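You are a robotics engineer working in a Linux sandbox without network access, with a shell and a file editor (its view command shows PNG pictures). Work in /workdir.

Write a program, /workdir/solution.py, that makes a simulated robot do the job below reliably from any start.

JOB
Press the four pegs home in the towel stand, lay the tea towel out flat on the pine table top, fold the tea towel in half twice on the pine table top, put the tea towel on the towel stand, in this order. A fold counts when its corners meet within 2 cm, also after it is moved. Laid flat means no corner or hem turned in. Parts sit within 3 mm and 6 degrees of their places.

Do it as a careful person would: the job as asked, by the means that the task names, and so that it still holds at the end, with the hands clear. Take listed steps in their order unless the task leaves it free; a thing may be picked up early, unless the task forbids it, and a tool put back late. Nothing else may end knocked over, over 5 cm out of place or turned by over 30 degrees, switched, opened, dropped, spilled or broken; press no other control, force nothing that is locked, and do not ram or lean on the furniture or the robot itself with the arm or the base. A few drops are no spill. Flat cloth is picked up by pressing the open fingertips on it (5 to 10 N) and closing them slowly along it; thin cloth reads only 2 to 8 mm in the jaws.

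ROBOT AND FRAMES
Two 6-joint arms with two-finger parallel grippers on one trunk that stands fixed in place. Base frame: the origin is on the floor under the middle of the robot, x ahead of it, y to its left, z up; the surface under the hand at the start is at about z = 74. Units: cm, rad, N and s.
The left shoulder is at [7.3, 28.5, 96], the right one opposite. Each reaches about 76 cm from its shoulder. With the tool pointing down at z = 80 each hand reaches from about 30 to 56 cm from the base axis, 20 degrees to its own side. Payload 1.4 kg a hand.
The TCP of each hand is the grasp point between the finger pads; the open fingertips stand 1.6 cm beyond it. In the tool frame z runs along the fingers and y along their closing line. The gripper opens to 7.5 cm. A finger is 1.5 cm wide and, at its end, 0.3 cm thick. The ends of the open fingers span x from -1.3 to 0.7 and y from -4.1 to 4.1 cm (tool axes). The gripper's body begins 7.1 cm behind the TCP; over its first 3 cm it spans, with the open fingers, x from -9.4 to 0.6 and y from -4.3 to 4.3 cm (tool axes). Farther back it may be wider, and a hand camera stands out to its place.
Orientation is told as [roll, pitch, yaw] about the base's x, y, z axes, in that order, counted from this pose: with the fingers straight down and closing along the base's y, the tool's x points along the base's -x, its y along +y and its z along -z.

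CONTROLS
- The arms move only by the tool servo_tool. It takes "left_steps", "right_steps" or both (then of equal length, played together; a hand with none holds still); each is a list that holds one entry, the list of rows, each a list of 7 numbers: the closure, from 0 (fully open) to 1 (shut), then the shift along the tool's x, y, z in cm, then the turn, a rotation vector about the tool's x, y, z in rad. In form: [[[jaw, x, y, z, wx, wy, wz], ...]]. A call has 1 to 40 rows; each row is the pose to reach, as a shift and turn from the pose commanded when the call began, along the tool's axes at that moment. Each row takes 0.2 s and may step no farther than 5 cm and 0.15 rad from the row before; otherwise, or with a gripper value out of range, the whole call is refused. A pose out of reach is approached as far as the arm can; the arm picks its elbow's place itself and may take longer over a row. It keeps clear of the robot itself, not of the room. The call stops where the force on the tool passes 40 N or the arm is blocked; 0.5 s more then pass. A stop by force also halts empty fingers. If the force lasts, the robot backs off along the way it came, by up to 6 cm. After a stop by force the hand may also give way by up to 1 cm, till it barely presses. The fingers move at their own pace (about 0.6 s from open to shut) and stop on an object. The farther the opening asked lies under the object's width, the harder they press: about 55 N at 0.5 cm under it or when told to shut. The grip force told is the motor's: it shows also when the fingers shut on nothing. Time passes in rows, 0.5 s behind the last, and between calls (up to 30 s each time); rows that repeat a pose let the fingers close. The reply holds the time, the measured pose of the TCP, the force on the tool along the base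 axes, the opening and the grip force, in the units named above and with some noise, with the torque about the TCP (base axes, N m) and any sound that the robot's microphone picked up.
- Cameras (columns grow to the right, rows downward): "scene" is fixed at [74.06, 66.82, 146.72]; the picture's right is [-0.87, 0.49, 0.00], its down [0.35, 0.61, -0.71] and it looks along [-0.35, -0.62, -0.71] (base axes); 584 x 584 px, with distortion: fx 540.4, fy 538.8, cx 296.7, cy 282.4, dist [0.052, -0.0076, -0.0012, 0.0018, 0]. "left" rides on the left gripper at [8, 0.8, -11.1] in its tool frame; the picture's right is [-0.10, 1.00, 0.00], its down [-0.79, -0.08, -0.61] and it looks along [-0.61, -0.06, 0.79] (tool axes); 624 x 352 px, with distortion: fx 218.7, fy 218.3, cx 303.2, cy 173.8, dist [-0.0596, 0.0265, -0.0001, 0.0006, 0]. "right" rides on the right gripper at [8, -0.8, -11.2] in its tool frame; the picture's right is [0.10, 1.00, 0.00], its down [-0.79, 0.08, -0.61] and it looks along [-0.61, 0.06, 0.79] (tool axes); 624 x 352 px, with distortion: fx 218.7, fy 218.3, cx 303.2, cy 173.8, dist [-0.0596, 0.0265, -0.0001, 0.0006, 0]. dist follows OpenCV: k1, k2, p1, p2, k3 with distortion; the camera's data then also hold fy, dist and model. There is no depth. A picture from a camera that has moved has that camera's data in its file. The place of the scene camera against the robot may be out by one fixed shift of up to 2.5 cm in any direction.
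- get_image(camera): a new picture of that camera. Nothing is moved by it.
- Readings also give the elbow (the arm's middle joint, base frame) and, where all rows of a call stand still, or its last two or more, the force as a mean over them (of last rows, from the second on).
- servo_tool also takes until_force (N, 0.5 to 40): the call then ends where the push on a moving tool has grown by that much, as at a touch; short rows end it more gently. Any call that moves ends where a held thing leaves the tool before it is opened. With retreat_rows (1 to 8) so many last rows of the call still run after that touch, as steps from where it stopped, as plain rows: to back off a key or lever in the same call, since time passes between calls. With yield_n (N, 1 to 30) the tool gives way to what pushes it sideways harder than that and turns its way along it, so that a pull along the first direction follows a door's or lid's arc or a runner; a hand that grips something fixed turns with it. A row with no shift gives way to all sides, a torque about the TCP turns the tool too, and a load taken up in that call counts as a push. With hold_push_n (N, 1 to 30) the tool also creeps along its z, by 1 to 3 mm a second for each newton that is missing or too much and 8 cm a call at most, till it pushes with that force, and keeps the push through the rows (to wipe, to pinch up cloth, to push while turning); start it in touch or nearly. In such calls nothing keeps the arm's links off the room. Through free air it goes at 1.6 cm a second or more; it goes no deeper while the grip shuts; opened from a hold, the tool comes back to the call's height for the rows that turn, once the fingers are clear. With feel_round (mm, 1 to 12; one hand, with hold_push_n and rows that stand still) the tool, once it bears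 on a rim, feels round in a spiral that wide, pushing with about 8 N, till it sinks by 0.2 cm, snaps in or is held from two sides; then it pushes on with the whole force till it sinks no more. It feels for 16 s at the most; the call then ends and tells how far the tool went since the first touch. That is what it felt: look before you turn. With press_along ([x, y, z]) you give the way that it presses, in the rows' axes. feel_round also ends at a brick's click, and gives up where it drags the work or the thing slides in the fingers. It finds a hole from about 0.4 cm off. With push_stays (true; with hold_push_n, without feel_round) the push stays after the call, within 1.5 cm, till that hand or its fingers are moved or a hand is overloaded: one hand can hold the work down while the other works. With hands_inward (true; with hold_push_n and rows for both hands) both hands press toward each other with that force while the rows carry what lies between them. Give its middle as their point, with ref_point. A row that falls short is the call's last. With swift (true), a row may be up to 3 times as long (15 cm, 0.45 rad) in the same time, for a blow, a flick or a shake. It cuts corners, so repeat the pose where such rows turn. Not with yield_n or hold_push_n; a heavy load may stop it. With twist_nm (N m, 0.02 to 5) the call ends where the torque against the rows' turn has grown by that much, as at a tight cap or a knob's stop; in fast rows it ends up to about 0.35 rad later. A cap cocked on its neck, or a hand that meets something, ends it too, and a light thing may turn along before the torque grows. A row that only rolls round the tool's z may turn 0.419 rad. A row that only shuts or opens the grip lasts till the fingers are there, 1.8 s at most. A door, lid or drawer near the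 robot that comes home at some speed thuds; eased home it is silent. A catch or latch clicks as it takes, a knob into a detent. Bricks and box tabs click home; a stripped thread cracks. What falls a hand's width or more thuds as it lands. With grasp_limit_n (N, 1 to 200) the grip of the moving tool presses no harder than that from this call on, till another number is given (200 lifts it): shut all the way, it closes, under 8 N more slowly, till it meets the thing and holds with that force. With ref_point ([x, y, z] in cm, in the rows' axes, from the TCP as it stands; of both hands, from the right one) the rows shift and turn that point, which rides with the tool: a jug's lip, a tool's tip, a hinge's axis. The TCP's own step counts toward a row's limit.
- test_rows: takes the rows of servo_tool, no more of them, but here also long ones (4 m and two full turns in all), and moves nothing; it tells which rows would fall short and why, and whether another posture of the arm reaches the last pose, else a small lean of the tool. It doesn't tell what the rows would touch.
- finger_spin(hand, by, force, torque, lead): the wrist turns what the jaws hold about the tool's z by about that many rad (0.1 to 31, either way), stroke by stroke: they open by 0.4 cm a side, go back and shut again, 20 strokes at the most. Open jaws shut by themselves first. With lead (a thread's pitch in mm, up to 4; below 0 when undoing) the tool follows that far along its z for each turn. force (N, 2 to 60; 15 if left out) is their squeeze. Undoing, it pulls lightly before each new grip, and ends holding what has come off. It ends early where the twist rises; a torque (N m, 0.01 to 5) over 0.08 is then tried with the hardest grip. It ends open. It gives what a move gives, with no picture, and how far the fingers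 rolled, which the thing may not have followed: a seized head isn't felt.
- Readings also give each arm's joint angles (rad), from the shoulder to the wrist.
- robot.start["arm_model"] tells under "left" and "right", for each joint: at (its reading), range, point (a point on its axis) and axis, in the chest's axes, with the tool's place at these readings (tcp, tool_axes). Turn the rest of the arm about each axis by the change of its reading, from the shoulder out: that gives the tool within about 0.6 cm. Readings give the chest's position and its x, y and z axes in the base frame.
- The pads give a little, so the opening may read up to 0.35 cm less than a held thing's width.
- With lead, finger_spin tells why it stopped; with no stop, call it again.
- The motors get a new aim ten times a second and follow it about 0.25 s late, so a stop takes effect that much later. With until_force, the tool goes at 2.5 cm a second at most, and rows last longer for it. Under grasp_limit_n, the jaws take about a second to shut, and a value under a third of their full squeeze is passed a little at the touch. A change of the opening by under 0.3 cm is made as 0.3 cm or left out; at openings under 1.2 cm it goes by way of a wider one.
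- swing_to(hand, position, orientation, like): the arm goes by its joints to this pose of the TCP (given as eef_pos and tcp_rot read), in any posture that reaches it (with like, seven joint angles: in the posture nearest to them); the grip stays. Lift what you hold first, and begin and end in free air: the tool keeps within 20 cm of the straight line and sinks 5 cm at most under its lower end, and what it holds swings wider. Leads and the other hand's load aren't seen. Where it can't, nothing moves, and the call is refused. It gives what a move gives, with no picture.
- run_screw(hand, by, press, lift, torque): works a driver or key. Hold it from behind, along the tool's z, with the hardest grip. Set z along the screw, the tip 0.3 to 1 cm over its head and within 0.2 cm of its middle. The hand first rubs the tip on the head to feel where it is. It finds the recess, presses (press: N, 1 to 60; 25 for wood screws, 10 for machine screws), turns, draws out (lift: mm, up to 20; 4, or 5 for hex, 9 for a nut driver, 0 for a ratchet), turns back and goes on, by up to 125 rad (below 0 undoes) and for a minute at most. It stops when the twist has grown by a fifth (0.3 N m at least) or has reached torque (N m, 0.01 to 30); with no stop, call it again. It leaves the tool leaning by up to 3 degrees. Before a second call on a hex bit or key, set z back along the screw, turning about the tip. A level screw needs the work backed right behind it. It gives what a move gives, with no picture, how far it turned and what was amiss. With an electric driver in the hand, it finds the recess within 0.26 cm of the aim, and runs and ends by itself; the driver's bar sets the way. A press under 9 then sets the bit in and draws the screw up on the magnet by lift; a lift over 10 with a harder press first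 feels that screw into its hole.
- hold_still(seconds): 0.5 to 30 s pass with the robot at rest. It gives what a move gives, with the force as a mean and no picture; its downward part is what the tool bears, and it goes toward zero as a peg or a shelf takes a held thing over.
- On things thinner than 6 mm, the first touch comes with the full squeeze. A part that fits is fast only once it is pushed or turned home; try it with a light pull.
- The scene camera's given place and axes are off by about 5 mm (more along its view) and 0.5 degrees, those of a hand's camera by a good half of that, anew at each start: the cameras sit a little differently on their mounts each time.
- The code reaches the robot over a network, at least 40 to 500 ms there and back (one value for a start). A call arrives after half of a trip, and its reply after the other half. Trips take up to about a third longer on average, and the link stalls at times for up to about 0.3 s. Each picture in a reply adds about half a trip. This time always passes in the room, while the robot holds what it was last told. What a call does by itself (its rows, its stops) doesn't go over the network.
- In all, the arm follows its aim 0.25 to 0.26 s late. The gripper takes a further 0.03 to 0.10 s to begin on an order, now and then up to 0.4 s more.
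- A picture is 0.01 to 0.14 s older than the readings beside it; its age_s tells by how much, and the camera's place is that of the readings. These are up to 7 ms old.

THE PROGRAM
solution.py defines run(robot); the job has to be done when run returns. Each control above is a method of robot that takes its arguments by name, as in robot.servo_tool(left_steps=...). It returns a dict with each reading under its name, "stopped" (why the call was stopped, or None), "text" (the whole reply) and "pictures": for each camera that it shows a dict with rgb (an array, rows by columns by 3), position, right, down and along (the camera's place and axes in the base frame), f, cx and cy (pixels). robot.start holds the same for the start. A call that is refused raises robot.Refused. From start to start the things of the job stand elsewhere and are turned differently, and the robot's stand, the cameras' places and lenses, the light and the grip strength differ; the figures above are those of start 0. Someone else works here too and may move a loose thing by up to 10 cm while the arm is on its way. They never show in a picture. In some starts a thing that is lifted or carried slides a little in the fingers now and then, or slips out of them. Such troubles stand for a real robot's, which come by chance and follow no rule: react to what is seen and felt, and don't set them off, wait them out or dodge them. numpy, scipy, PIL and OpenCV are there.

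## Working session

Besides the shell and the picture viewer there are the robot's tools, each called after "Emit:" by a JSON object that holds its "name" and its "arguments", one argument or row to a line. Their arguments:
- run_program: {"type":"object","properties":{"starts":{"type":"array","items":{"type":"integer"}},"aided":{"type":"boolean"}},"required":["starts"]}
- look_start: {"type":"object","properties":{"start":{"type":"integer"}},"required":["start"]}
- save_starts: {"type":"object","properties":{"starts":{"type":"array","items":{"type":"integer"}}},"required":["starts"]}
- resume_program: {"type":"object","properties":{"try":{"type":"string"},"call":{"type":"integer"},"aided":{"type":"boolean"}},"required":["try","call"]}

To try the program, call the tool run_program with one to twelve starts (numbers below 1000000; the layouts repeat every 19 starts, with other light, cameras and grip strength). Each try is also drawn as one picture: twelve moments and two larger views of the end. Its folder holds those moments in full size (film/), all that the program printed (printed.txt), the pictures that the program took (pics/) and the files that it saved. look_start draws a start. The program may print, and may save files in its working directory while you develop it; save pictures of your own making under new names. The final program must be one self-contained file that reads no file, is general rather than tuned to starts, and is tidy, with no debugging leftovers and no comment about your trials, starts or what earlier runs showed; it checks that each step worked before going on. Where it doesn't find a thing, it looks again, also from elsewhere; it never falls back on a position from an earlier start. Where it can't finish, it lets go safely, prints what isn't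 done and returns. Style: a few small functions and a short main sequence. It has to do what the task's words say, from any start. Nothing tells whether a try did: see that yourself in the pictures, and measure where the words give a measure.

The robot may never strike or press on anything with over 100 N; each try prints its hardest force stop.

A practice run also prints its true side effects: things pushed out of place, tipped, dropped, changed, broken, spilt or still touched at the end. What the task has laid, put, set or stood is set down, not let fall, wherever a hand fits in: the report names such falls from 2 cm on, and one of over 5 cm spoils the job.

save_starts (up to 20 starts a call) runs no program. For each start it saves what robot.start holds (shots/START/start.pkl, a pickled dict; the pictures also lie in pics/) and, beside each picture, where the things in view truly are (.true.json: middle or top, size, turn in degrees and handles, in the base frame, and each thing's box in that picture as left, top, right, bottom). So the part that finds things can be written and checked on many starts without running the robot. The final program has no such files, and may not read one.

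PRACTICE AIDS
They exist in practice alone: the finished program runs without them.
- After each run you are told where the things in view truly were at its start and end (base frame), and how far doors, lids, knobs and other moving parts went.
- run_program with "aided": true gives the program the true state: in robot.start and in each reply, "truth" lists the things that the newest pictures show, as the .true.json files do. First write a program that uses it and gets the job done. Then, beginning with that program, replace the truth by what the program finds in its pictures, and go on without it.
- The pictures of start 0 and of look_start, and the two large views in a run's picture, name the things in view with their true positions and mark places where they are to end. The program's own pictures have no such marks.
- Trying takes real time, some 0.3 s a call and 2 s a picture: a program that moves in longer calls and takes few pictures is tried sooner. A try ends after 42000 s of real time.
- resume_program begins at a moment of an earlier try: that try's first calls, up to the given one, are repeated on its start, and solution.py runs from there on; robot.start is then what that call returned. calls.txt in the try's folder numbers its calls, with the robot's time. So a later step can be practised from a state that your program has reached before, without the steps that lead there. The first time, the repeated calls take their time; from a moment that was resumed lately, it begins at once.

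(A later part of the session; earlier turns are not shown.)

```bash
cd /workdir; ls dev; cat dev/sl2.py; cat dev/stack.py
```

```text
aa.py
ad.py
an.py
an2.py
arc1.py
arc2.py
arc3.py
arcs.py
b.sh
bc.py
c.sh
c1.py
c2.py
c3.py
c4.py
c5.py
c6.py
cases.py
ck.py
clib.py
cv.py
debug.py
dj.py
dv.py
e1.py
e2.py
e3.py
e4.py
e5.py
e6.py
e7.py
e8.py
ed.py
eg.py
eg2.py
eg3.py
eg4.py
eg5.py
f1.py
f2.py
f3.py
f4.py
fa.py
fd.py
fg.py
final.py
fit13.pkl
fit4.pkl
fitb13.pkl
fitb4.pkl
fl.py
flib.py
g1.py
gc.py
geo.py
glib.py
h1.py
jump.py
k1.py
k10.py
k11.py
k12.py
k2.py
k3.py
k4.py
k5.py
k6.py
k7.py
k8.py
k9.py
kin.py
klib.py
lay.py
lb.py
lb2.py
lb3.py
lp.py
ly.py
mk.py
near.py
o13.txt
o4.txt
off.py
pi.py
pi2.py
pk.py
pr.py
pr2.py
pr3.py
r2.py
r3.py
rep.sh
rl.py
rlib.py
sc.py
sh.py
sheet.py
sl.py
sl2.py
spy.py
src_068
src_099
src_105
stack.py
su.py
t1.py
t10.py
t11.py
t12.py
t13.py
t14.py
t15.py
t16.py
t17.py
t18.py
t19.py
t2.py
t20.py
t21.py
t22.py
t23.py
t24.py
t25.py
t26.py
t27.py
t28.py
t29.py
t3.py
t30.py
t31.py
t32.py
t4.py
t41.py
t5.py
t6.py
t7.py
t8.py
t9.py
top.py
tr.py
track.py
tuck.py
var.py
var0.py
vlib.py
wlib.py
x1.py
x2.py
x3.py
x4.py
x5.py
xlib.py
zc.py
zoom.py
exec(open('/workdir/dev/dv.py').read())
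def g(v): return '%5.1f %5.1f %4.1f'%tuple(v)
for r in sys.argv[1:]:
    D=[json.loads(l) for l in open(f'/workdir/runs/{r}/data.jsonl')]
    n0=[d for d in D if d['kind']=='fold1'][0]['n']; n1=[d for d in D if d['kind']=='face' and d['n']>n0][0]['n']
    for n in range(n0,n1+1):
        v=saved(r,n); T=[t for t in v.truth or [] if t['name']=='tea towel']
        if T: c=np.array(T[0]['own_corners'])-[0,0,74]; print(r[9:],v.name.ljust(10),'A',g(c[0]),'D',g(c[3]),'B',g(c[1]),'C',g(c[2]),[d['kind'] for d in D if d['n']==n])
import cv2,numpy as np,sys,subprocess,shlex
ims=[]
for a in sys.argv[1:]:
    a=shlex.split(a); s='sh'
    if a[0] in ('top','near','zoom','cv','sc','zc'): s=a.pop(0)
    if subprocess.run(['python3',f'/workdir/dev/{s}.py']+a,stderr=subprocess.DEVNULL).returncode==0: ims.append(cv2.imread('/workdir/view/a.png'))
ims=ims or [np.zeros((20,20,3),np.uint8)]
W=max(i.shape[1] for i in ims); cv2.imwrite('/workdir/view/a.png',np.vstack([np.pad(i,((0,0),(0,W-i.shape[1]),(0,0))) for i in ims]))
```

View /workdir/view/a.png

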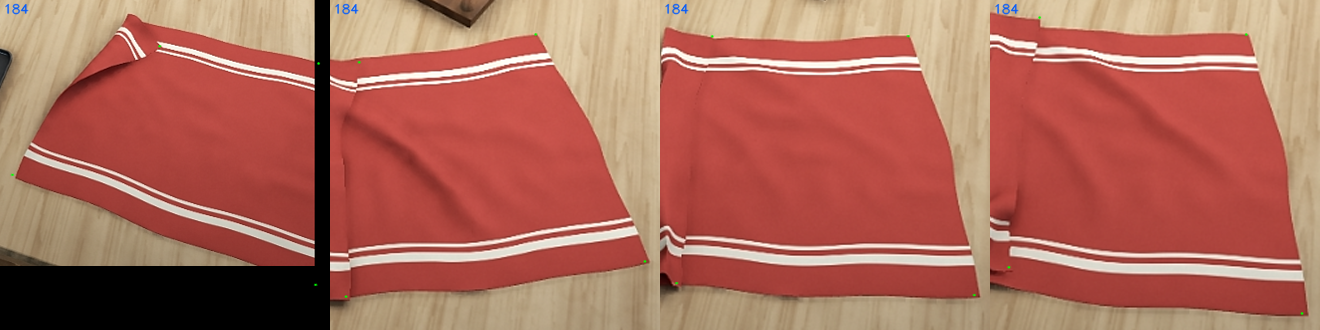

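```bash
cd /workdir && cat dev/sh.py dev/dv.py; ls runs/123_start184/film runs/123_start184/pics | head -40; sed -n '355,372p' runs/123_start184/calls.txt | cut -c1-200
```

```text
# sh.py RUN n,n,a-b [size] [fit|hand|full|table] [cols]
exec(open('/workdir/dev/dv.py').read())
r=sys.argv[1]; ns=[]
for p in sys.argv[2].split(','): a=list(map(int,p.split('-'))); ns+=range(a[0],a[-1]+1)
size=int(sys.argv[3]) if len(sys.argv)>3 else 200; mode=sys.argv[4] if len(sys.argv)>4 else 'fit'
try: F=pickle.load(open(rundir(r)+'/fits.pk','rb'))
except Exception: F=[]
T=[]
for n in [n for n in ns if glob.glob(f"{rundir(r)}/v{n:03d}_*")]:
    v=saved(r,n); f=[x for x in F if x[0]==n]; lab=v.name[:5]+' '+' '.join('%.2f'%x[2] for x in f[-2:]); uv=[x[1] for x in f[-4:]]
    if mode in ('hand','table','tip','full') and v.truth: uv=uv+[v.project(np.array(t['own_corners'])) for t in v.truth if t['name']=='tea towel']
    if mode=='tip' and 'scene' not in v.name:
        p,Rr=v.pose; uv=uv+[v.project(p+np.array([[x,y*v.width/2,1.6] for x in (-1.3,0.7) for y in (-1,1)])@Rr.T)]
    if 'scene' in v.name:
        P=v.project(np.array([[x,y,z] for x in (32,82) for y in ((-44,8) if mode!='full' else (-44,55)) for z in (74,84)],float)); P=np.clip(P,0,584); box=(*((P.min(0)+P.max(0))/2),(P.max(0)-P.min(0)).max()/2)
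    else: box=(303,176,312) if mode=='full' else (303,150,150) if mode=='table' else (310,120,45) if mode=='tip' else (310,130,80)
    T.append(tile2(v,uv[-1:] if mode=='fit' else uv,lab,size,None if mode=='fit' and f else box))
show(T,int(sys.argv[5]) if len(sys.argv)>5 else min(len(T),1200//size))
import sys,glob,pickle,time
for f in sorted(glob.glob('/workdir/src/p*.py')): exec(compile(open(f).read(),f,'exec'))
np.set_printoptions(precision=2,suppress=True,linewidth=200)
def tile(view,outs,label='',size=200,pad=25):
    uv=np.concatenate([view.project(o) for o in outs]); c=(uv.min(0)+uv.max(0))/2; r=max((uv.max(0)-uv.min(0)).max()/2+pad,20); k=size/(2*r)
    M=np.array([[k,0,size/2-k*c[0]],[0,k,size/2-k*c[1]]]); im=cv2.warpAffine(view.rgb.astype(np.uint8),M,(size,size),flags=cv2.INTER_CUBIC)
    for p in uv: cv2.circle(im,tuple(np.round((M@np.r_[p,1])*16).astype(int).tolist()),12,(0,255,0),-1,cv2.LINE_AA,4)
    cv2.putText(im,label,(3,13),0,0.42,(0,90,255),1,cv2.LINE_AA); return im
def show(T,n=6,name='a'):
    T=list(T)
    while len(T)%n: T.append(T[0]*0)
    cv2.imwrite(f'/workdir/view/{name}.png',np.vstack([np.hstack(T[i:i+n]) for i in range(0,len(T),n)])[...,::-1])
import json
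def shot(s):
    d=pickle.load(open(f'/workdir/shots/{s}/start.pkl','rb')); t=json.load(open(f'/workdir/shots/{s}/pics/000_scene.true.json'))['things']; return d,t
LAST={}
def note(v,o,m,x): LAST.update(v=v,o=o,m=m,x=x)
def rundir(r): return sorted(glob.glob('/workdir/runs/'+r+'*'))[-1] if '_' not in r else '/workdir/runs/'+r
def saved(r,n):
    f=glob.glob(f'{rundir(r)}/v{n:03d}_*.pkl')[0]; v=View.__new__(View); v.__dict__.update(pickle.load(open(f,'rb'))); v.rgb=v.rgb.astype(np.float32); v.name=f.split('/')[-1][1:-4]; return v
def tile2(v,uvs,label,size,box=None,pad=20):
    uv=np.concatenate(uvs) if uvs else np.zeros((0,2))
    if box is None: c=(uv.min(0)+uv.max(0))/2; r=max((uv.max(0)-uv.min(0)).max()/2+pad,20)
    else: c=np.array(box[:2]); r=box[2]
    k=size/(2*r); M=np.array([[k,0,size/2-k*c[0]],[0,k,size/2-k*c[1]]]); im=cv2.warpAffine(v.rgb.astype(np.uint8),M,(size,size),flags=cv2.INTER_CUBIC)
    for p in uv: cv2.circle(im,tuple(np.round((M@np.r_[p,1])*16).astype(int).tolist()),10,(0,255,0),-1,cv2.LINE_AA,4)
    cv2.putText(im,label,(3,13),0,0.42,(0,90,255),1,cv2.LINE_AA); return im
_fit = fit
def fit(view, outline, *a, **k):
    r = _fit(view, outline, *a, **k); note(view, outline(r[0][None])[0], r[1], r[0]); return r
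def log(*a): pass
runs/123_start184/film:
00_0s.png
01_188s.png
02_413s.png
03_593s.png
04_651s.png
05_737s.png
06_803s.png
07_848s.png
08_881s.png
09_916s.png
10_938s.png
11_994s.png

runs/123_start184/pics:
000_left.json
000_left.png
000_right.json
000_right.png
000_scene.json
000_scene.png
002_scene.json
002_scene.png
005_right.json
005_right.png
009_right.json
009_right.png
014_left.json
014_left.png
019_left.json
019_left.png
022_scene.json
022_scene.png
023_scene.json
023_scene.png
026_right.json
026_right.png
030_right.json
030_right.png
033_right.json
355 479.6 s servo_tool
356 480.7 s servo_tool
357 482.4 s servo_tool
358 483.5 s servo_tool
359 485.4 s servo_tool
360 486.6 s servo_tool
361 486.7 s get_image
362 488.0 s hold_still
363 488.3 s get_image
364 489.9 s servo_tool
365 496.0 s servo_tool
366 499.4 s servo_tool
367 503.1 s servo_tool
368 504.4 s servo_tool
369 506.4 s servo_tool
370 510.3 s servo_tool
371 511.2 s swing_to
372 512.1 s swing_to
```

```bash
cd /workdir && python3 - <<'E'
import cv2,numpy as np,glob,json
D=[json.loads(l) for l in open('runs/123_start184/data.jsonl')]
print([(d['kind'],d['n']) for d in D])
import os
print(sorted(os.listdir('runs/123_start184'))[-130:])
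E
```

```text
[('tray', 56), ('corner', 62), ('corner', 63), ('slide', 65), ('corner', 66), ('slide', 68), ('corner', 69), ('face', 71), ('reach', 71), ('slide', 73), ('slide', 75), ('corner', 76), ('slide', 78), ('corner', 79), ('face', 81), ('reach', 81), ('corner', 82), ('slide', 84), ('corner', 85), ('face', 87), ('reach', 87), ('flat', 90), ('corner', 93), ('corner', 94), ('corner', 95), ('slide', 97), ('corner', 98), ('slide', 100), ('corner', 101), ('face', 103), ('reach', 103), ('slide', 105), ('slide', 107), ('corner', 108), ('slide', 110), ('corner', 111), ('slide', 113), ('corner', 114), ('face', 116), ('reach', 116), ('flat', 118), ('corner', 120), ('corner', 121), ('slide', 123), ('corner', 124), ('slide', 126), ('corner', 127), ('face', 129), ('reach', 129), ('slide', 131), ('slide', 133), ('corner', 134), ('slide', 136), ('corner', 137), ('slide', 139), ('corner', 140), ('face', 142), ('reach', 142), ('flat', 144), ('corner', 146), ('corner', 147), ('slide', 149), ('corner', 150), ('slide', 152), ('corner', 153), ('slide', 155), ('corner', 156), ('face', 158), ('reach', 158), ('slide', 160), ('slide', 162), ('corner', 163), ('slide', 165), ('corner', 166), ('face', 168), ('reach', 168), ('flat', 170)]
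['v041_left.pkl', 'v042_left.pkl', 'v043_scene.pkl', 'v044_right.pkl', 'v045_right.pkl', 'v046_right.pkl', 'v047_right.pkl', 'v048_scene.pkl', 'v049_left.pkl', 'v050_left.pkl', 'v051_left.pkl', 'v052_left.pkl', 'v053_left.pkl', 'v054_left.pkl', 'v055_left.pkl', 'v056_right.pkl', 'v057_right.pkl', 'v058_right.pkl', 'v059_scene.pkl', 'v060_scene.pkl', 'v061_right.pkl', 'v062_right.pkl', 'v063_right.pkl', 'v064_scene.pkl', 'v065_scene.pkl', 'v066_right.pkl', 'v067_scene.pkl', 'v068_scene.pkl', 'v069_right.pkl', 'v070_scene.pkl', 'v071_right.pkl', 'v072_scene.pkl', 'v073_scene.pkl', 'v074_scene.pkl', 'v075_scene.pkl', 'v076_left.pkl', 'v077_scene.pkl', 'v078_scene.pkl', 'v079_left.pkl', 'v080_scene.pkl', 'v081_left.pkl', 'v082_left.pkl', 'v083_scene.pkl', 'v084_scene.pkl', 'v085_left.pkl', 'v086_scene.pkl', 'v087_left.pkl', 'v088_scene.pkl', 'v089_right.pkl', 'v090_scene.pkl', 'v091_scene.pkl', 'v092_right.pkl', 'v093_right.pkl', 'v094_right.pkl', 'v095_right.pkl', 'v096_scene.pkl', 'v097_scene.pkl', 'v098_right.pkl', 'v099_scene.pkl', 'v100_scene.pkl', 'v101_right.pkl', 'v102_scene.pkl', 'v103_right.pkl', 'v104_scene.pkl', 'v105_scene.pkl', 'v106_scene.pkl', 'v107_scene.pkl', 'v108_left.pkl', 'v109_scene.pkl', 'v110_scene.pkl', 'v111_left.pkl', 'v112_scene.pkl', 'v113_scene.pkl', 'v114_left.pkl', 'v115_scene.pkl', 'v116_left.pkl', 'v117_scene.pkl', 'v118_scene.pkl', 'v119_scene.pkl', 'v120_right.pkl', 'v121_right.pkl', 'v122_scene.pkl', 'v123_scene.pkl', 'v124_right.pkl', 'v125_scene.pkl', 'v126_scene.pkl', 'v127_right.pkl', 'v128_scene.pkl', 'v129_right.pkl', 'v130_scene.pkl', 'v131_scene.pkl', 'v132_scene.pkl', 'v133_scene.pkl', 'v134_left.pkl', 'v135_scene.pkl', 'v136_scene.pkl', 'v137_left.pkl', 'v138_scene.pkl', 'v139_scene.pkl', 'v140_left.pkl', 'v141_scene.pkl', 'v142_left.pkl',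 'v143_scene.pkl', 'v144_scene.pkl', 'v145_scene.pkl', 'v146_right.pkl', 'v147_right.pkl', 'v148_scene.pkl', 'v149_scene.pkl', 'v150_right.pkl', 'v151_scene.pkl', 'v152_scene.pkl', 'v153_right.pkl', 'v154_scene.pkl', 'v155_scene.pkl', 'v156_right.pkl', 'v157_scene.pkl', 'v158_right.pkl', 'v159_scene.pkl', 'v160_scene.pkl', 'v161_scene.pkl', 'v162_scene.pkl', 'v163_left.pkl', 'v164_scene.pkl', 'v165_scene.pkl', 'v166_left.pkl', 'v167_scene.pkl', 'v168_left.pkl', 'v169_scene.pkl', 'v170_scene.pkl']
```

```bash
cd /workdir && python3 dev/sh.py 123_start184 86,88,90,96,104,115,117,118,122,143,144,170 300 full 4
```

```text
(no output)
```

View /workdir/view/a.png

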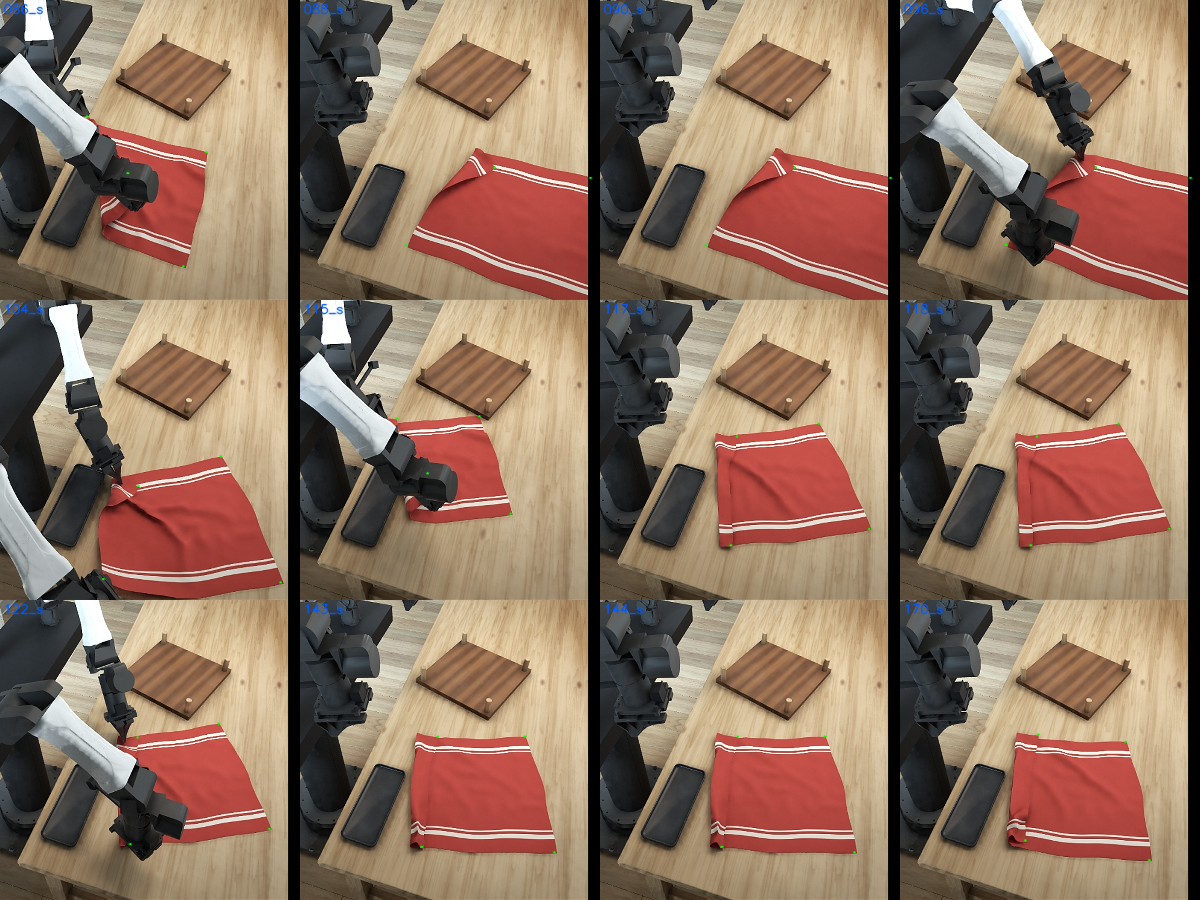

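```bash
cd /workdir && cat dev/f1.py; python3 dev/f1.py 120; python3 dev/f1.py 121;  python3 dev/f1.py 123; cat dev/spy.py
```

```text
exec(open('/workdir/dev/dv.py').read())
def g(v): return ' '.join('%4.1f'%x for x in v)
def C(r,n):
    T=[t for t in saved(r,n).truth or [] if t['name']=='tea towel']; return np.array(T[0]['own_corners']) if T else None
X=[]
print('        D@look    found-D   A-D@look | Dmove     A-near@rel | AD f1     iron      pressed   f2 | Cmove  B-C f1  f2 | crs')
for run in sys.argv[1:]:
  for f in sorted(glob.glob(f'/workdir/runs/{run}_start*/data.jsonl')):
    D=[json.loads(l) for l in open(f)]; r=f.split('/')[-2]; K=lambda k:[d for d in D if d['kind']==k]
    if not K('fold2'): continue
    f1=K('fold1')[0]; t=f1['course']; M=np.array([way(t),way(t+90)]).T
    cs=[d for d in K('corner') if d['n']<f1['n']][-2:]; c0=C(r,cs[0]['n']); near=at(cs[0]['found'],74); c1=C(r,f1['n'])
    rel=[d for d in K('release') if d['side']=='left' and d['n']<f1['n']][-1]; cr=C(r,rel['n'])
    i1=K('iron1')[0]; F=[d for d in K('face') if d['n']>f1['n']][0]; cp=C(r,[d for d in K('corner') if d['n']<F['n']][-1]['n']); f2=np.array(K('fold2')[0]['miss'])
    row=[c0[3,:2],(near-c0[3])@M,(c0[0]-c0[3])@M,(c1[3]-c0[3])@M,(cr[0]-near)@M,f1['AD'][:2],i1['AD'][:2],(cp[0]-cp[3])@M,[(f2[0]-f2[3])[1]],(c1[2]-c0[2])@M,f1['BC'][:2],[(f2[1]-f2[2])[1]],[t]]
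    print(r[9:],' | '.join(map(g,row))); X.append(np.concatenate(row))
X=np.array(X); print('mean',X.mean(0)); print('sd  ',X.std(0)); y=X[:,16]
print('corr',np.array([np.corrcoef(x,y)[0,1] for x in X.T]))
np.save('/workdir/view/f1.npy',X)
        D@look    found-D   A-D@look | Dmove     A-near@rel | AD f1     iron      pressed   f2 | Cmove  B-C f1  f2 | crs
156 29.9 -9.8 |  0.2  0.2 | 11.7 -1.6 |  0.3 -0.1 |  3.4 -1.1 |  0.2 -1.2 |  0.0 -1.3 | -0.2 -1.1 | -0.7 | -1.6  0.2 |  0.8 -0.2 |  0.8 | 70.6
157 29.1 -6.7 | -0.7 -0.7 | 11.9 -1.3 |  0.1 -0.3 |  5.0  0.2 |  0.5 -0.0 | -0.2 -0.1 | -0.5  0.0 | -0.8 | -1.1 -0.1 |  0.0  0.5 |  0.5 | 68.9
158 29.6 -8.5 | -0.0  0.0 | 11.5 -2.5 |  0.2 -0.2 |  3.1 -1.2 |  0.4 -1.2 |  0.1 -1.1 | -0.7 -1.3 | -1.2 | -1.1 -0.1 |  0.2 -0.3 | -0.1 | 70.5
159 29.9 -7.3 | -0.1  0.0 | 11.6 -1.9 |  0.5 -0.0 |  3.5 -1.0 |  0.6 -0.6 |  0.0 -0.7 |  0.1 -0.6 | -0.3 | -2.6  0.2 |  1.2 -0.1 |  0.3 | 72.2
160 29.6 -7.6 | -0.4 -0.4 | 13.3 -1.1 |  0.3  0.0 |  4.1 -0.2 |  1.4 -0.1 |  0.8  0.1 |  0.1 -0.1 | -0.8 | -0.5 -0.2 | -0.9  0.4 | -0.4 | 71.4
161 30.9 -6.4 | -0.4 -0.1 | 12.4 -2.0 |  0.8 -0.3 |  3.8 -0.7 | -0.7 -0.6 | -1.1 -0.6 | -1.4 -0.8 | -2.0 | -3.6 -0.1 |  0.7 -0.4 | -0.2 | 67.8
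162 29.0 -7.3 | -0.3 -0.5 | 11.6 -1.4 |  0.2 -0.2 |  4.1 -0.6 |  0.8 -0.6 |  0.4 -0.4 |  0.0 -0.4 | -0.2 | -1.3 -0.3 |  0.3  0.2 |  0.4 | 69.8
163 29.6 -7.9 | -0.5  0.1 | 12.3 -2.3 |  0.4 -0.2 |  3.4 -1.0 |  0.7 -0.2 |  0.3  0.1 |  0.1 -0.1 | -0.2 | -1.7 -0.2 |  0.4  0.3 | -0.5 | 71.2
164 30.6 -7.4 | -0.2 -0.2 | 11.4 -0.8 |  0.5 -0.0 |  4.0 -0.2 |  0.7 -0.1 |  0.1  0.0 | -0.7 -0.4 | -1.3 | -1.1 -0.2 |  0.1  0.3 | -0.3 | 70.4
165 28.6 -8.1 | -0.3 -0.6 | 12.5 -1.9 |  0.1 -0.1 |  3.9 -0.2 | -0.1 -1.0 | -0.4 -0.9 | -0.6 -0.9 | -1.2 | -0.5 -0.2 |  0.0 -0.1 | -0.0 | 68.2
166 29.5 -8.4 | -0.1 -0.5 | 12.4 -1.1 |  0.3 -0.2 |  4.4 -0.4 |  1.3 -0.1 |  1.0 -0.1 |  0.3 -0.1 | -0.0 | -1.5 -0.1 |  0.9  0.1 |  0.7 | 71.1
167 29.7 -7.2 | -0.2 -0.2 | 13.6 -2.0 |  0.9  0.0 |  3.8 -0.7 |  0.4 -0.2 | -0.2 -0.1 | -0.4 -0.1 | -0.4 | -3.6  0.3 |  0.8  0.5 | -0.0 | 66.8
mean [29.67 -7.72 -0.26 -0.23 12.19 -1.66  0.39 -0.13  3.87 -0.59  0.51 -0.5   0.07 -0.42 -0.32 -0.48 -0.76 -1.69 -0.05  0.39  0.11  0.11 69.91]
sd   [0.61 0.87 0.23 0.29 0.68 0.5  0.24 0.12 0.49 0.4  0.54 0.43 0.51 0.47 0.48 0.44 0.55 1.02 0.17 0.53 0.32 0.41 1.57]
corr [-0.47 -0.26  0.07 -0.07  0.09  0.13 -0.22  0.28  0.11 -0.1   0.71  0.3   0.71  0.28  0.92  0.49  1.    0.09  0.22  0.27  0.44  0.42  0.42]
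        D@look    found-D   A-D@look | Dmove     A-near@rel | AD f1     iron      pressed   f2 | Cmove  B-C f1  f2 | crs
168 30.9 -6.4 | -0.5  0.1 | 12.1 -2.9 |  1.0 -0.2 |  4.6 -1.0 |  0.7 -0.1 |  0.0 -0.1 | -1.1 -0.4 | -2.1 | -3.1  0.1 |  0.6  0.5 | -0.2 | 71.9
169 29.7 -6.8 | -0.7 -0.4 | 12.1 -0.8 |  0.7 -0.1 |  4.7 -0.1 |  1.2  0.1 |  0.6  0.2 |  0.2  0.2 |  0.0 | -1.5 -0.1 |  0.1  0.4 | -0.4 | 70.6
170 30.7 -7.9 | -0.9  0.1 | 13.5 -2.5 |  0.8 -0.1 |  4.2 -1.0 |  0.8 -0.2 |  0.2 -0.1 | -0.4 -0.3 | -0.7 | -3.3  0.1 |  1.0  0.5 | -0.5 | 71.3
171 30.1 -9.4 | -0.6 -0.2 | 13.0 -2.4 |  0.2 -0.3 |  4.5 -0.7 |  0.7 -0.5 |  0.4 -0.4 |  0.1 -0.4 | -0.1 | -1.5 -0.3 |  0.3  0.4 |  0.1 | 72.0
172 31.0 -6.5 | -0.3 -0.1 | 12.3 -2.0 |  0.8 -0.5 |  4.6 -0.7 |  0.1 -0.7 | -0.1 -0.6 | -0.2 -0.5 | -0.5 | -2.7 -0.4 |  0.9 -0.2 |  0.0 | 69.8
173 29.3 -7.4 | -0.2 -0.2 | 12.4 -1.3 |  0.6 -0.2 |  4.3 -0.3 |  0.6 -0.3 |  0.3 -0.2 |  0.1 -0.2 | -0.0 | -2.7 -0.1 |  1.0  0.5 |  0.1 | 69.1
174 29.5 -7.2 | -0.5  0.1 | 13.2 -1.6 |  0.5 -0.1 |  4.5 -0.6 |  1.3 -0.2 |  0.8  0.0 |  0.1 -0.2 | -0.1 | -1.1 -0.2 |  0.4  0.1 |  0.8 | 67.3
175 31.3 -8.2 | -0.4  0.7 | 12.0 -2.9 |  0.7 -0.1 |  3.5 -1.3 | -0.2 -0.3 | -0.8 -0.3 | -1.1 -0.4 | -1.7 | -2.6  0.2 |  0.3  0.5 | -0.5 | 71.2
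176 30.2 -6.0 | -1.6 -0.4 | 11.6 -0.4 | -0.9 -0.3 |  5.0 -0.2 |  0.9 -0.2 |  0.7 -0.1 |  0.6 -0.8 | -1.0 | -1.7 -0.3 |  1.0 -0.1 |  0.1 | 70.8
177 29.4 -7.6 | -0.4 -0.2 | 12.3 -1.7 |  0.5 -0.2 |  4.6 -0.5 |  1.4  0.0 |  1.1  0.1 |  0.9  0.1 |  0.4 | -1.5 -0.2 |  0.8  0.5 |  0.2 | 71.3
178 29.7 -8.4 |  0.1 -0.5 | 11.6 -1.1 |  0.1 -0.1 |  4.5 -0.4 |  2.4 -0.1 |  1.9 -0.2 |  1.1  0.3 |  0.4 | -1.2 -0.1 |  0.2  0.1 | -0.7 | 71.5
179 29.6 -6.8 | -0.2 -0.3 | 12.0 -1.3 |  0.3 -0.1 |  3.8 -0.4 |  0.8 -0.5 |  0.6 -0.5 | -0.3 -0.7 | -1.1 | -1.6  0.2 |  0.0  0.2 |  0.0 | 69.7
mean [30.12 -7.38 -0.51 -0.11 12.34 -1.73  0.43 -0.18  4.39 -0.6   0.88 -0.26  0.49 -0.18 -0.02 -0.28 -0.55 -2.05 -0.08  0.54  0.29 -0.1  70.54]
sd   [0.67 0.93 0.4  0.31 0.58 0.78 0.48 0.11 0.39 0.35 0.63 0.23 0.63 0.22 0.66 0.31 0.77 0.76 0.19 0.36 0.24 0.39 1.31]
corr [-0.72 -0.38  0.26 -0.55  0.18  0.5  -0.13  0.11  0.34  0.59  0.62  0.17  0.7   0.23  0.84  0.67  1.    0.57 -0.58 -0.05 -0.13  0.16 -0.2 ]
        D@look    found-D   A-D@look | Dmove     A-near@rel | AD f1     iron      pressed   f2 | Cmove  B-C f1  f2 | crs
180 29.4 -6.5 | -0.9 -0.3 | 13.7 -1.5 |  0.1 -0.5 |  5.6 -0.3 |  1.9  0.1 |  0.8  0.3 | -0.1  0.1 | -0.7 | -2.8 -0.2 |  0.3  0.7 | -0.7 | 67.4
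181 29.9 -7.8 | -0.2 -0.5 | 13.4 -1.8 |  0.4 -0.2 |  4.7 -0.5 |  0.8 -0.9 |  0.5 -0.9 |  0.1 -0.8 | -0.4 | -1.8 -0.2 |  0.7  0.0 |  0.4 | 71.2
182 29.7 -6.5 | -0.5 -0.2 | 11.8 -2.0 |  0.6 -0.2 |  4.7 -0.4 |  1.4 -0.3 |  0.9 -0.2 |  0.6 -0.2 |  0.1 | -2.1 -0.1 |  0.8  0.3 |  0.3 | 70.8
183 29.5 -7.3 | -0.6 -0.3 | 11.8 -1.0 | -1.5 -0.8 |  5.3 -0.2 |  3.5  0.7 |  3.0  0.9 |  1.2  0.5 |  0.8 | -0.9 -0.5 |  0.0  0.8 | -0.9 | 69.8
185 29.8 -7.4 | -0.3 -0.1 | 12.1 -1.7 | -1.1 -0.2 |  5.5 -0.2 |  2.7 -0.1 |  2.4 -0.1 |  2.3  0.0 |  1.9 | -1.0 -0.2 |  0.2  0.3 | -0.6 | 71.9
186 30.6 -5.5 | -0.3 -0.4 | 11.8 -1.9 |  0.5 -0.6 |  4.8 -0.6 | -0.3 -0.9 | -0.5 -0.7 | -0.8 -1.0 | -1.0 | -3.2 -0.1 |  0.8  0.1 |  0.3 | 67.2
187 29.4 -7.4 | -0.4  0.0 | 12.4 -1.4 |  0.4 -0.3 |  5.0 -1.1 |  1.8 -0.4 |  0.9 -0.3 |  0.6 -0.3 |  0.2 | -1.8 -0.3 |  0.8  0.3 |  1.1 | 70.8
188 30.4 -6.6 | -0.3 -0.3 | 11.8 -1.2 |  0.3 -0.1 |  5.6  0.0 |  2.7  0.1 |  2.4  0.1 |  2.1  0.4 |  1.8 | -0.6 -0.2 | -0.2  0.6 | -3.8 | 72.5
189 29.7 -8.2 | -0.1  0.2 | 12.7 -1.0 |  0.5 -0.0 |  4.5 -1.0 |  1.5 -0.6 |  1.1 -0.5 |  0.9 -0.5 |  0.2 | -2.6  0.1 |  1.3  0.0 |  0.4 | 71.3
190 29.4 -10.4 | -0.5 -0.3 | 13.6 -2.0 |  0.1 -0.1 |  5.1 -0.2 |  2.0  0.0 |  1.6  0.1 |  1.4  0.2 |  1.1 | -1.5  0.0 |  0.4  0.6 |  0.4 | 71.6
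191 29.3 -7.6 | -0.4  0.1 | 13.4 -0.5 |  0.4 -0.2 |  5.5 -1.0 |  2.3 -0.4 |  1.4 -0.1 |  0.7 -0.3 |  0.3 | -1.1 -0.3 |  0.9  0.5 |  0.4 | 69.3
mean [29.74 -7.38 -0.39 -0.18 12.6  -1.46  0.07 -0.29  5.13 -0.5   1.84 -0.23  1.33 -0.12  0.82 -0.17  0.39 -1.76 -0.18  0.56  0.38 -0.24 70.35]
sd   [0.41 1.2  0.2  0.2  0.77 0.47 0.67 0.22 0.37 0.36 0.96 0.46 0.93 0.47 0.87 0.46 0.9  0.82 0.16 0.41 0.24 1.28 1.67]
corr [-0.05 -0.38  0.19  0.26 -0.25  0.15 -0.48  0.34  0.49  0.45  0.75  0.53  0.85  0.44  0.99  0.7   1.    0.85 -0.14 -0.57  0.34 -0.52  0.77]


# ---- cloth diagnostics
import json
OUT = open('data.jsonl', 'w')
def rec(kind, **k):
    print(json.dumps(dict(kind=kind, n=DBG['n'], c=DBG['calls']) | {a: (np.round(b, 2).tolist() if isinstance(b, (np.ndarray, float, list)) else b) for a, b in k.items()}), file=OUT, flush=True)
def towel():
    T = truth('tea towel'); return T[0] if T else None
def rel(c, o, t): return (np.array(c) - o) @ np.array([way(t), way(t + 90), UP]).T
def spread(c): return norm(c[:, None] - c).max()
def peek():
    DBG['cell'].scene(); T = towel()
    if T is None: DBG['cell'].left.look(); T = towel()
    return T
def wrap(name, after):
    f = globals()[name]
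    def g(*a, **k):
        r = f(*a, **k)
        try: after(r, *a, **k)
        except Exception: log('spy failed', name, traceback.format_exc().splitlines()[-1])
        return r
    globals()[name] = g
_init = Cell.__init__
def _keep(self, robot): _init(self, robot); DBG['cell'] = self
Cell.__init__ = _keep
def _corner(r, view, guess, inward, spread=4):
    T = towel(); c = np.array(T['own_corners']); near = [i for i in range(4) if norm(c[i] - guess) < 8]; P = c[near] if near else np.array(T['corners'])[[norm(np.array(T['corners']) - guess).argmin()]]
    rec('corner', which=''.join('ABCD'[i] for i in near) or 'K', inward=round(float(inward)), found=None if r is None else r[:2], true=rel(P, at(guess if r is None else r, 74), inward))
wrap('find_corner', _corner)
def _held(kind, arms):
    T = peek(); c = np.array(T['own_corners'])
    for a in arms:
        a.look(); q = (c - a.tip()) @ a.pose()[1]; rec(kind, side=a.side, w=a.width(), jaws=q[norm(q) < 7], **DBG['before'])
wrap('pinch', lambda r, arm, *a: _held('pinch', [arm]))
_scoop = scoop
def scoop(arm, lip, overhang, inward, side):
    c = np.array((towel() or peek())['own_corners']); q = rel(c, lip, inward)
    try:
        r = _scoop(arm, lip, overhang, inward, side)
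    finally:
        DBG['before'] = dict(at=q[norm(q) < 6], lean=round(float(np.degrees(np.arccos(-arm.goal()[1][2, 2]))))); _held('face', [arm])
    rec('reach', r=rel(r, lip, inward)[:2]); return r
_pat = iron_corner
def iron_corner(arm, corner, inward, facing):
    c0 = np.array(peek()['own_corners']); _pat(arm, corner, inward, facing); arm.look(); T = towel() or peek(); c = np.array(T['own_corners'])
    if T['lies_open'] > 0.8: rec('iron0', z0=float(c0[0, 2] - 74), z=c[:, 2] - 74)
    elif norm(c[0] - c[1]) > 15: rec('iron1', AD=rel(c[0], c[3], inward + 45), BC=rel(c[1], c[2], inward + 45), top=T['top_z'] - 74, rimz=np.array(T['corners'])[:, 2] - 74)
    else: rec('iron2', at=rel(c, c[2], inward), w0=float(spread(c0)), w1=float(spread(c)), top=T['top_z'] - 74)
def _laid(r, cell, tips, course, *a):
    T = peek(); c = np.array(T['own_corners'])
    if norm(c[0] - c[1]) > 15: rec('fold1', AD=rel(c[0], c[3], course), BC=rel(c[1], c[2], course), D=c[3] - [0, 0, 74], course=float(course))
    else: rec('fold2', miss=rel(c, c[1:3].mean(0), course), worst=float(spread(c)), S=c[1:3].mean(0) - [0, 0, 74], course=float(course), rim=np.array(T['corners'])[:, :2])
wrap('lay_onto', _laid)
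def _flat(r, corners, area, slack):
    T = peek(); c = np.array(T['own_corners']); rec('flat', ok=bool(r), seen=norm(corners - np.roll(corners, -1, 0)), area=area / 1360, open=T['lies_open'], top=T['top_z'] - 74, sides=norm(c - np.roll(c, -1, 0)), z=c[:, 2] - 74)
wrap('lies_flat', _flat)
wrap('find_tray', lambda r, view: rec('tray', off=None if r is None else r.mean(0) - truth('peg tray')[0]['centre']))
def _end(r, cell, *a):
    T = peek(); c = np.array(T['own_corners']); rec('end', miss=rel(c, c.mean(0), cell.stand[2]), worst=float(spread(c)), centre=np.array(T['centre']) - at(cell.stand, BOARD), open=T['lies_open'])
wrap('put_on_stand', _end)
_close = close_slowly
def close_slowly(arm, pose):
    arm.look(); T = towel() or peek(); c = np.array(T['own_corners']); R = arm.pose()[1]; q = rel(c, arm.tip(), heading(-R[:, 0]))
    DBG['before'] = dict(at=q[norm(q) < 5], roll=round(float(np.degrees(np.arcsin(R[2, 1]))), 1), tilt=round(float(np.degrees(np.arcsin(R[2, 0])))), open=arm.width())
    _close(arm, pose)
_let = let_go
def let_go(*arms):
    for a in arms:
        a.look(); T = towel() or peek(); c = np.array(T['own_corners']); R = a.pose()[1]; t = heading(R[:, 2]); near = [i for i in range(4) if norm(c[i] - a.tip()) < 6]
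        rec('release', side=a.side, which=''.join('ABCD'[i] for i in near), jaws=((c - a.tip()) @ R)[near], at=rel(c[near], at(a.tip(), 74), t), h=float(a.tip()[2] - 74), miss=rel(a.tip(), DBG.get('tips', {}).get(a, a.tip()), t), t=round(float(t)), lean=round(float(np.degrees(np.arccos(-R[2, 2])))))
    _let(*arms); c2 = np.array(peek()['own_corners']); rec('flop', moved=c2 - c)
_draw = draw
def draw(vectors, *a):
    c0 = np.array(peek()['own_corners']); _draw(vectors, *a); c = np.array(peek()['own_corners']); t = truth('peg tray')
    rec('slide', asked=[v[:2].tolist() for v in vectors.values()], went=c - c0, tray=t and t[0]['centre'][:2])
_settle = settle
def settle(tips, *a, **k): DBG['tips'] = tips; _settle(tips, *a, **k)
def _ironed(r, *a):
    T = peek(); c = np.array(T['own_corners']); t = DBG['cell'].open_corner[1] + 45; rec('iron1', AD=rel(c[0], c[3], t), BC=rel(c[1], c[2], t), top=T['top_z'] - 74)
wrap('fold_once', _ironed)
```

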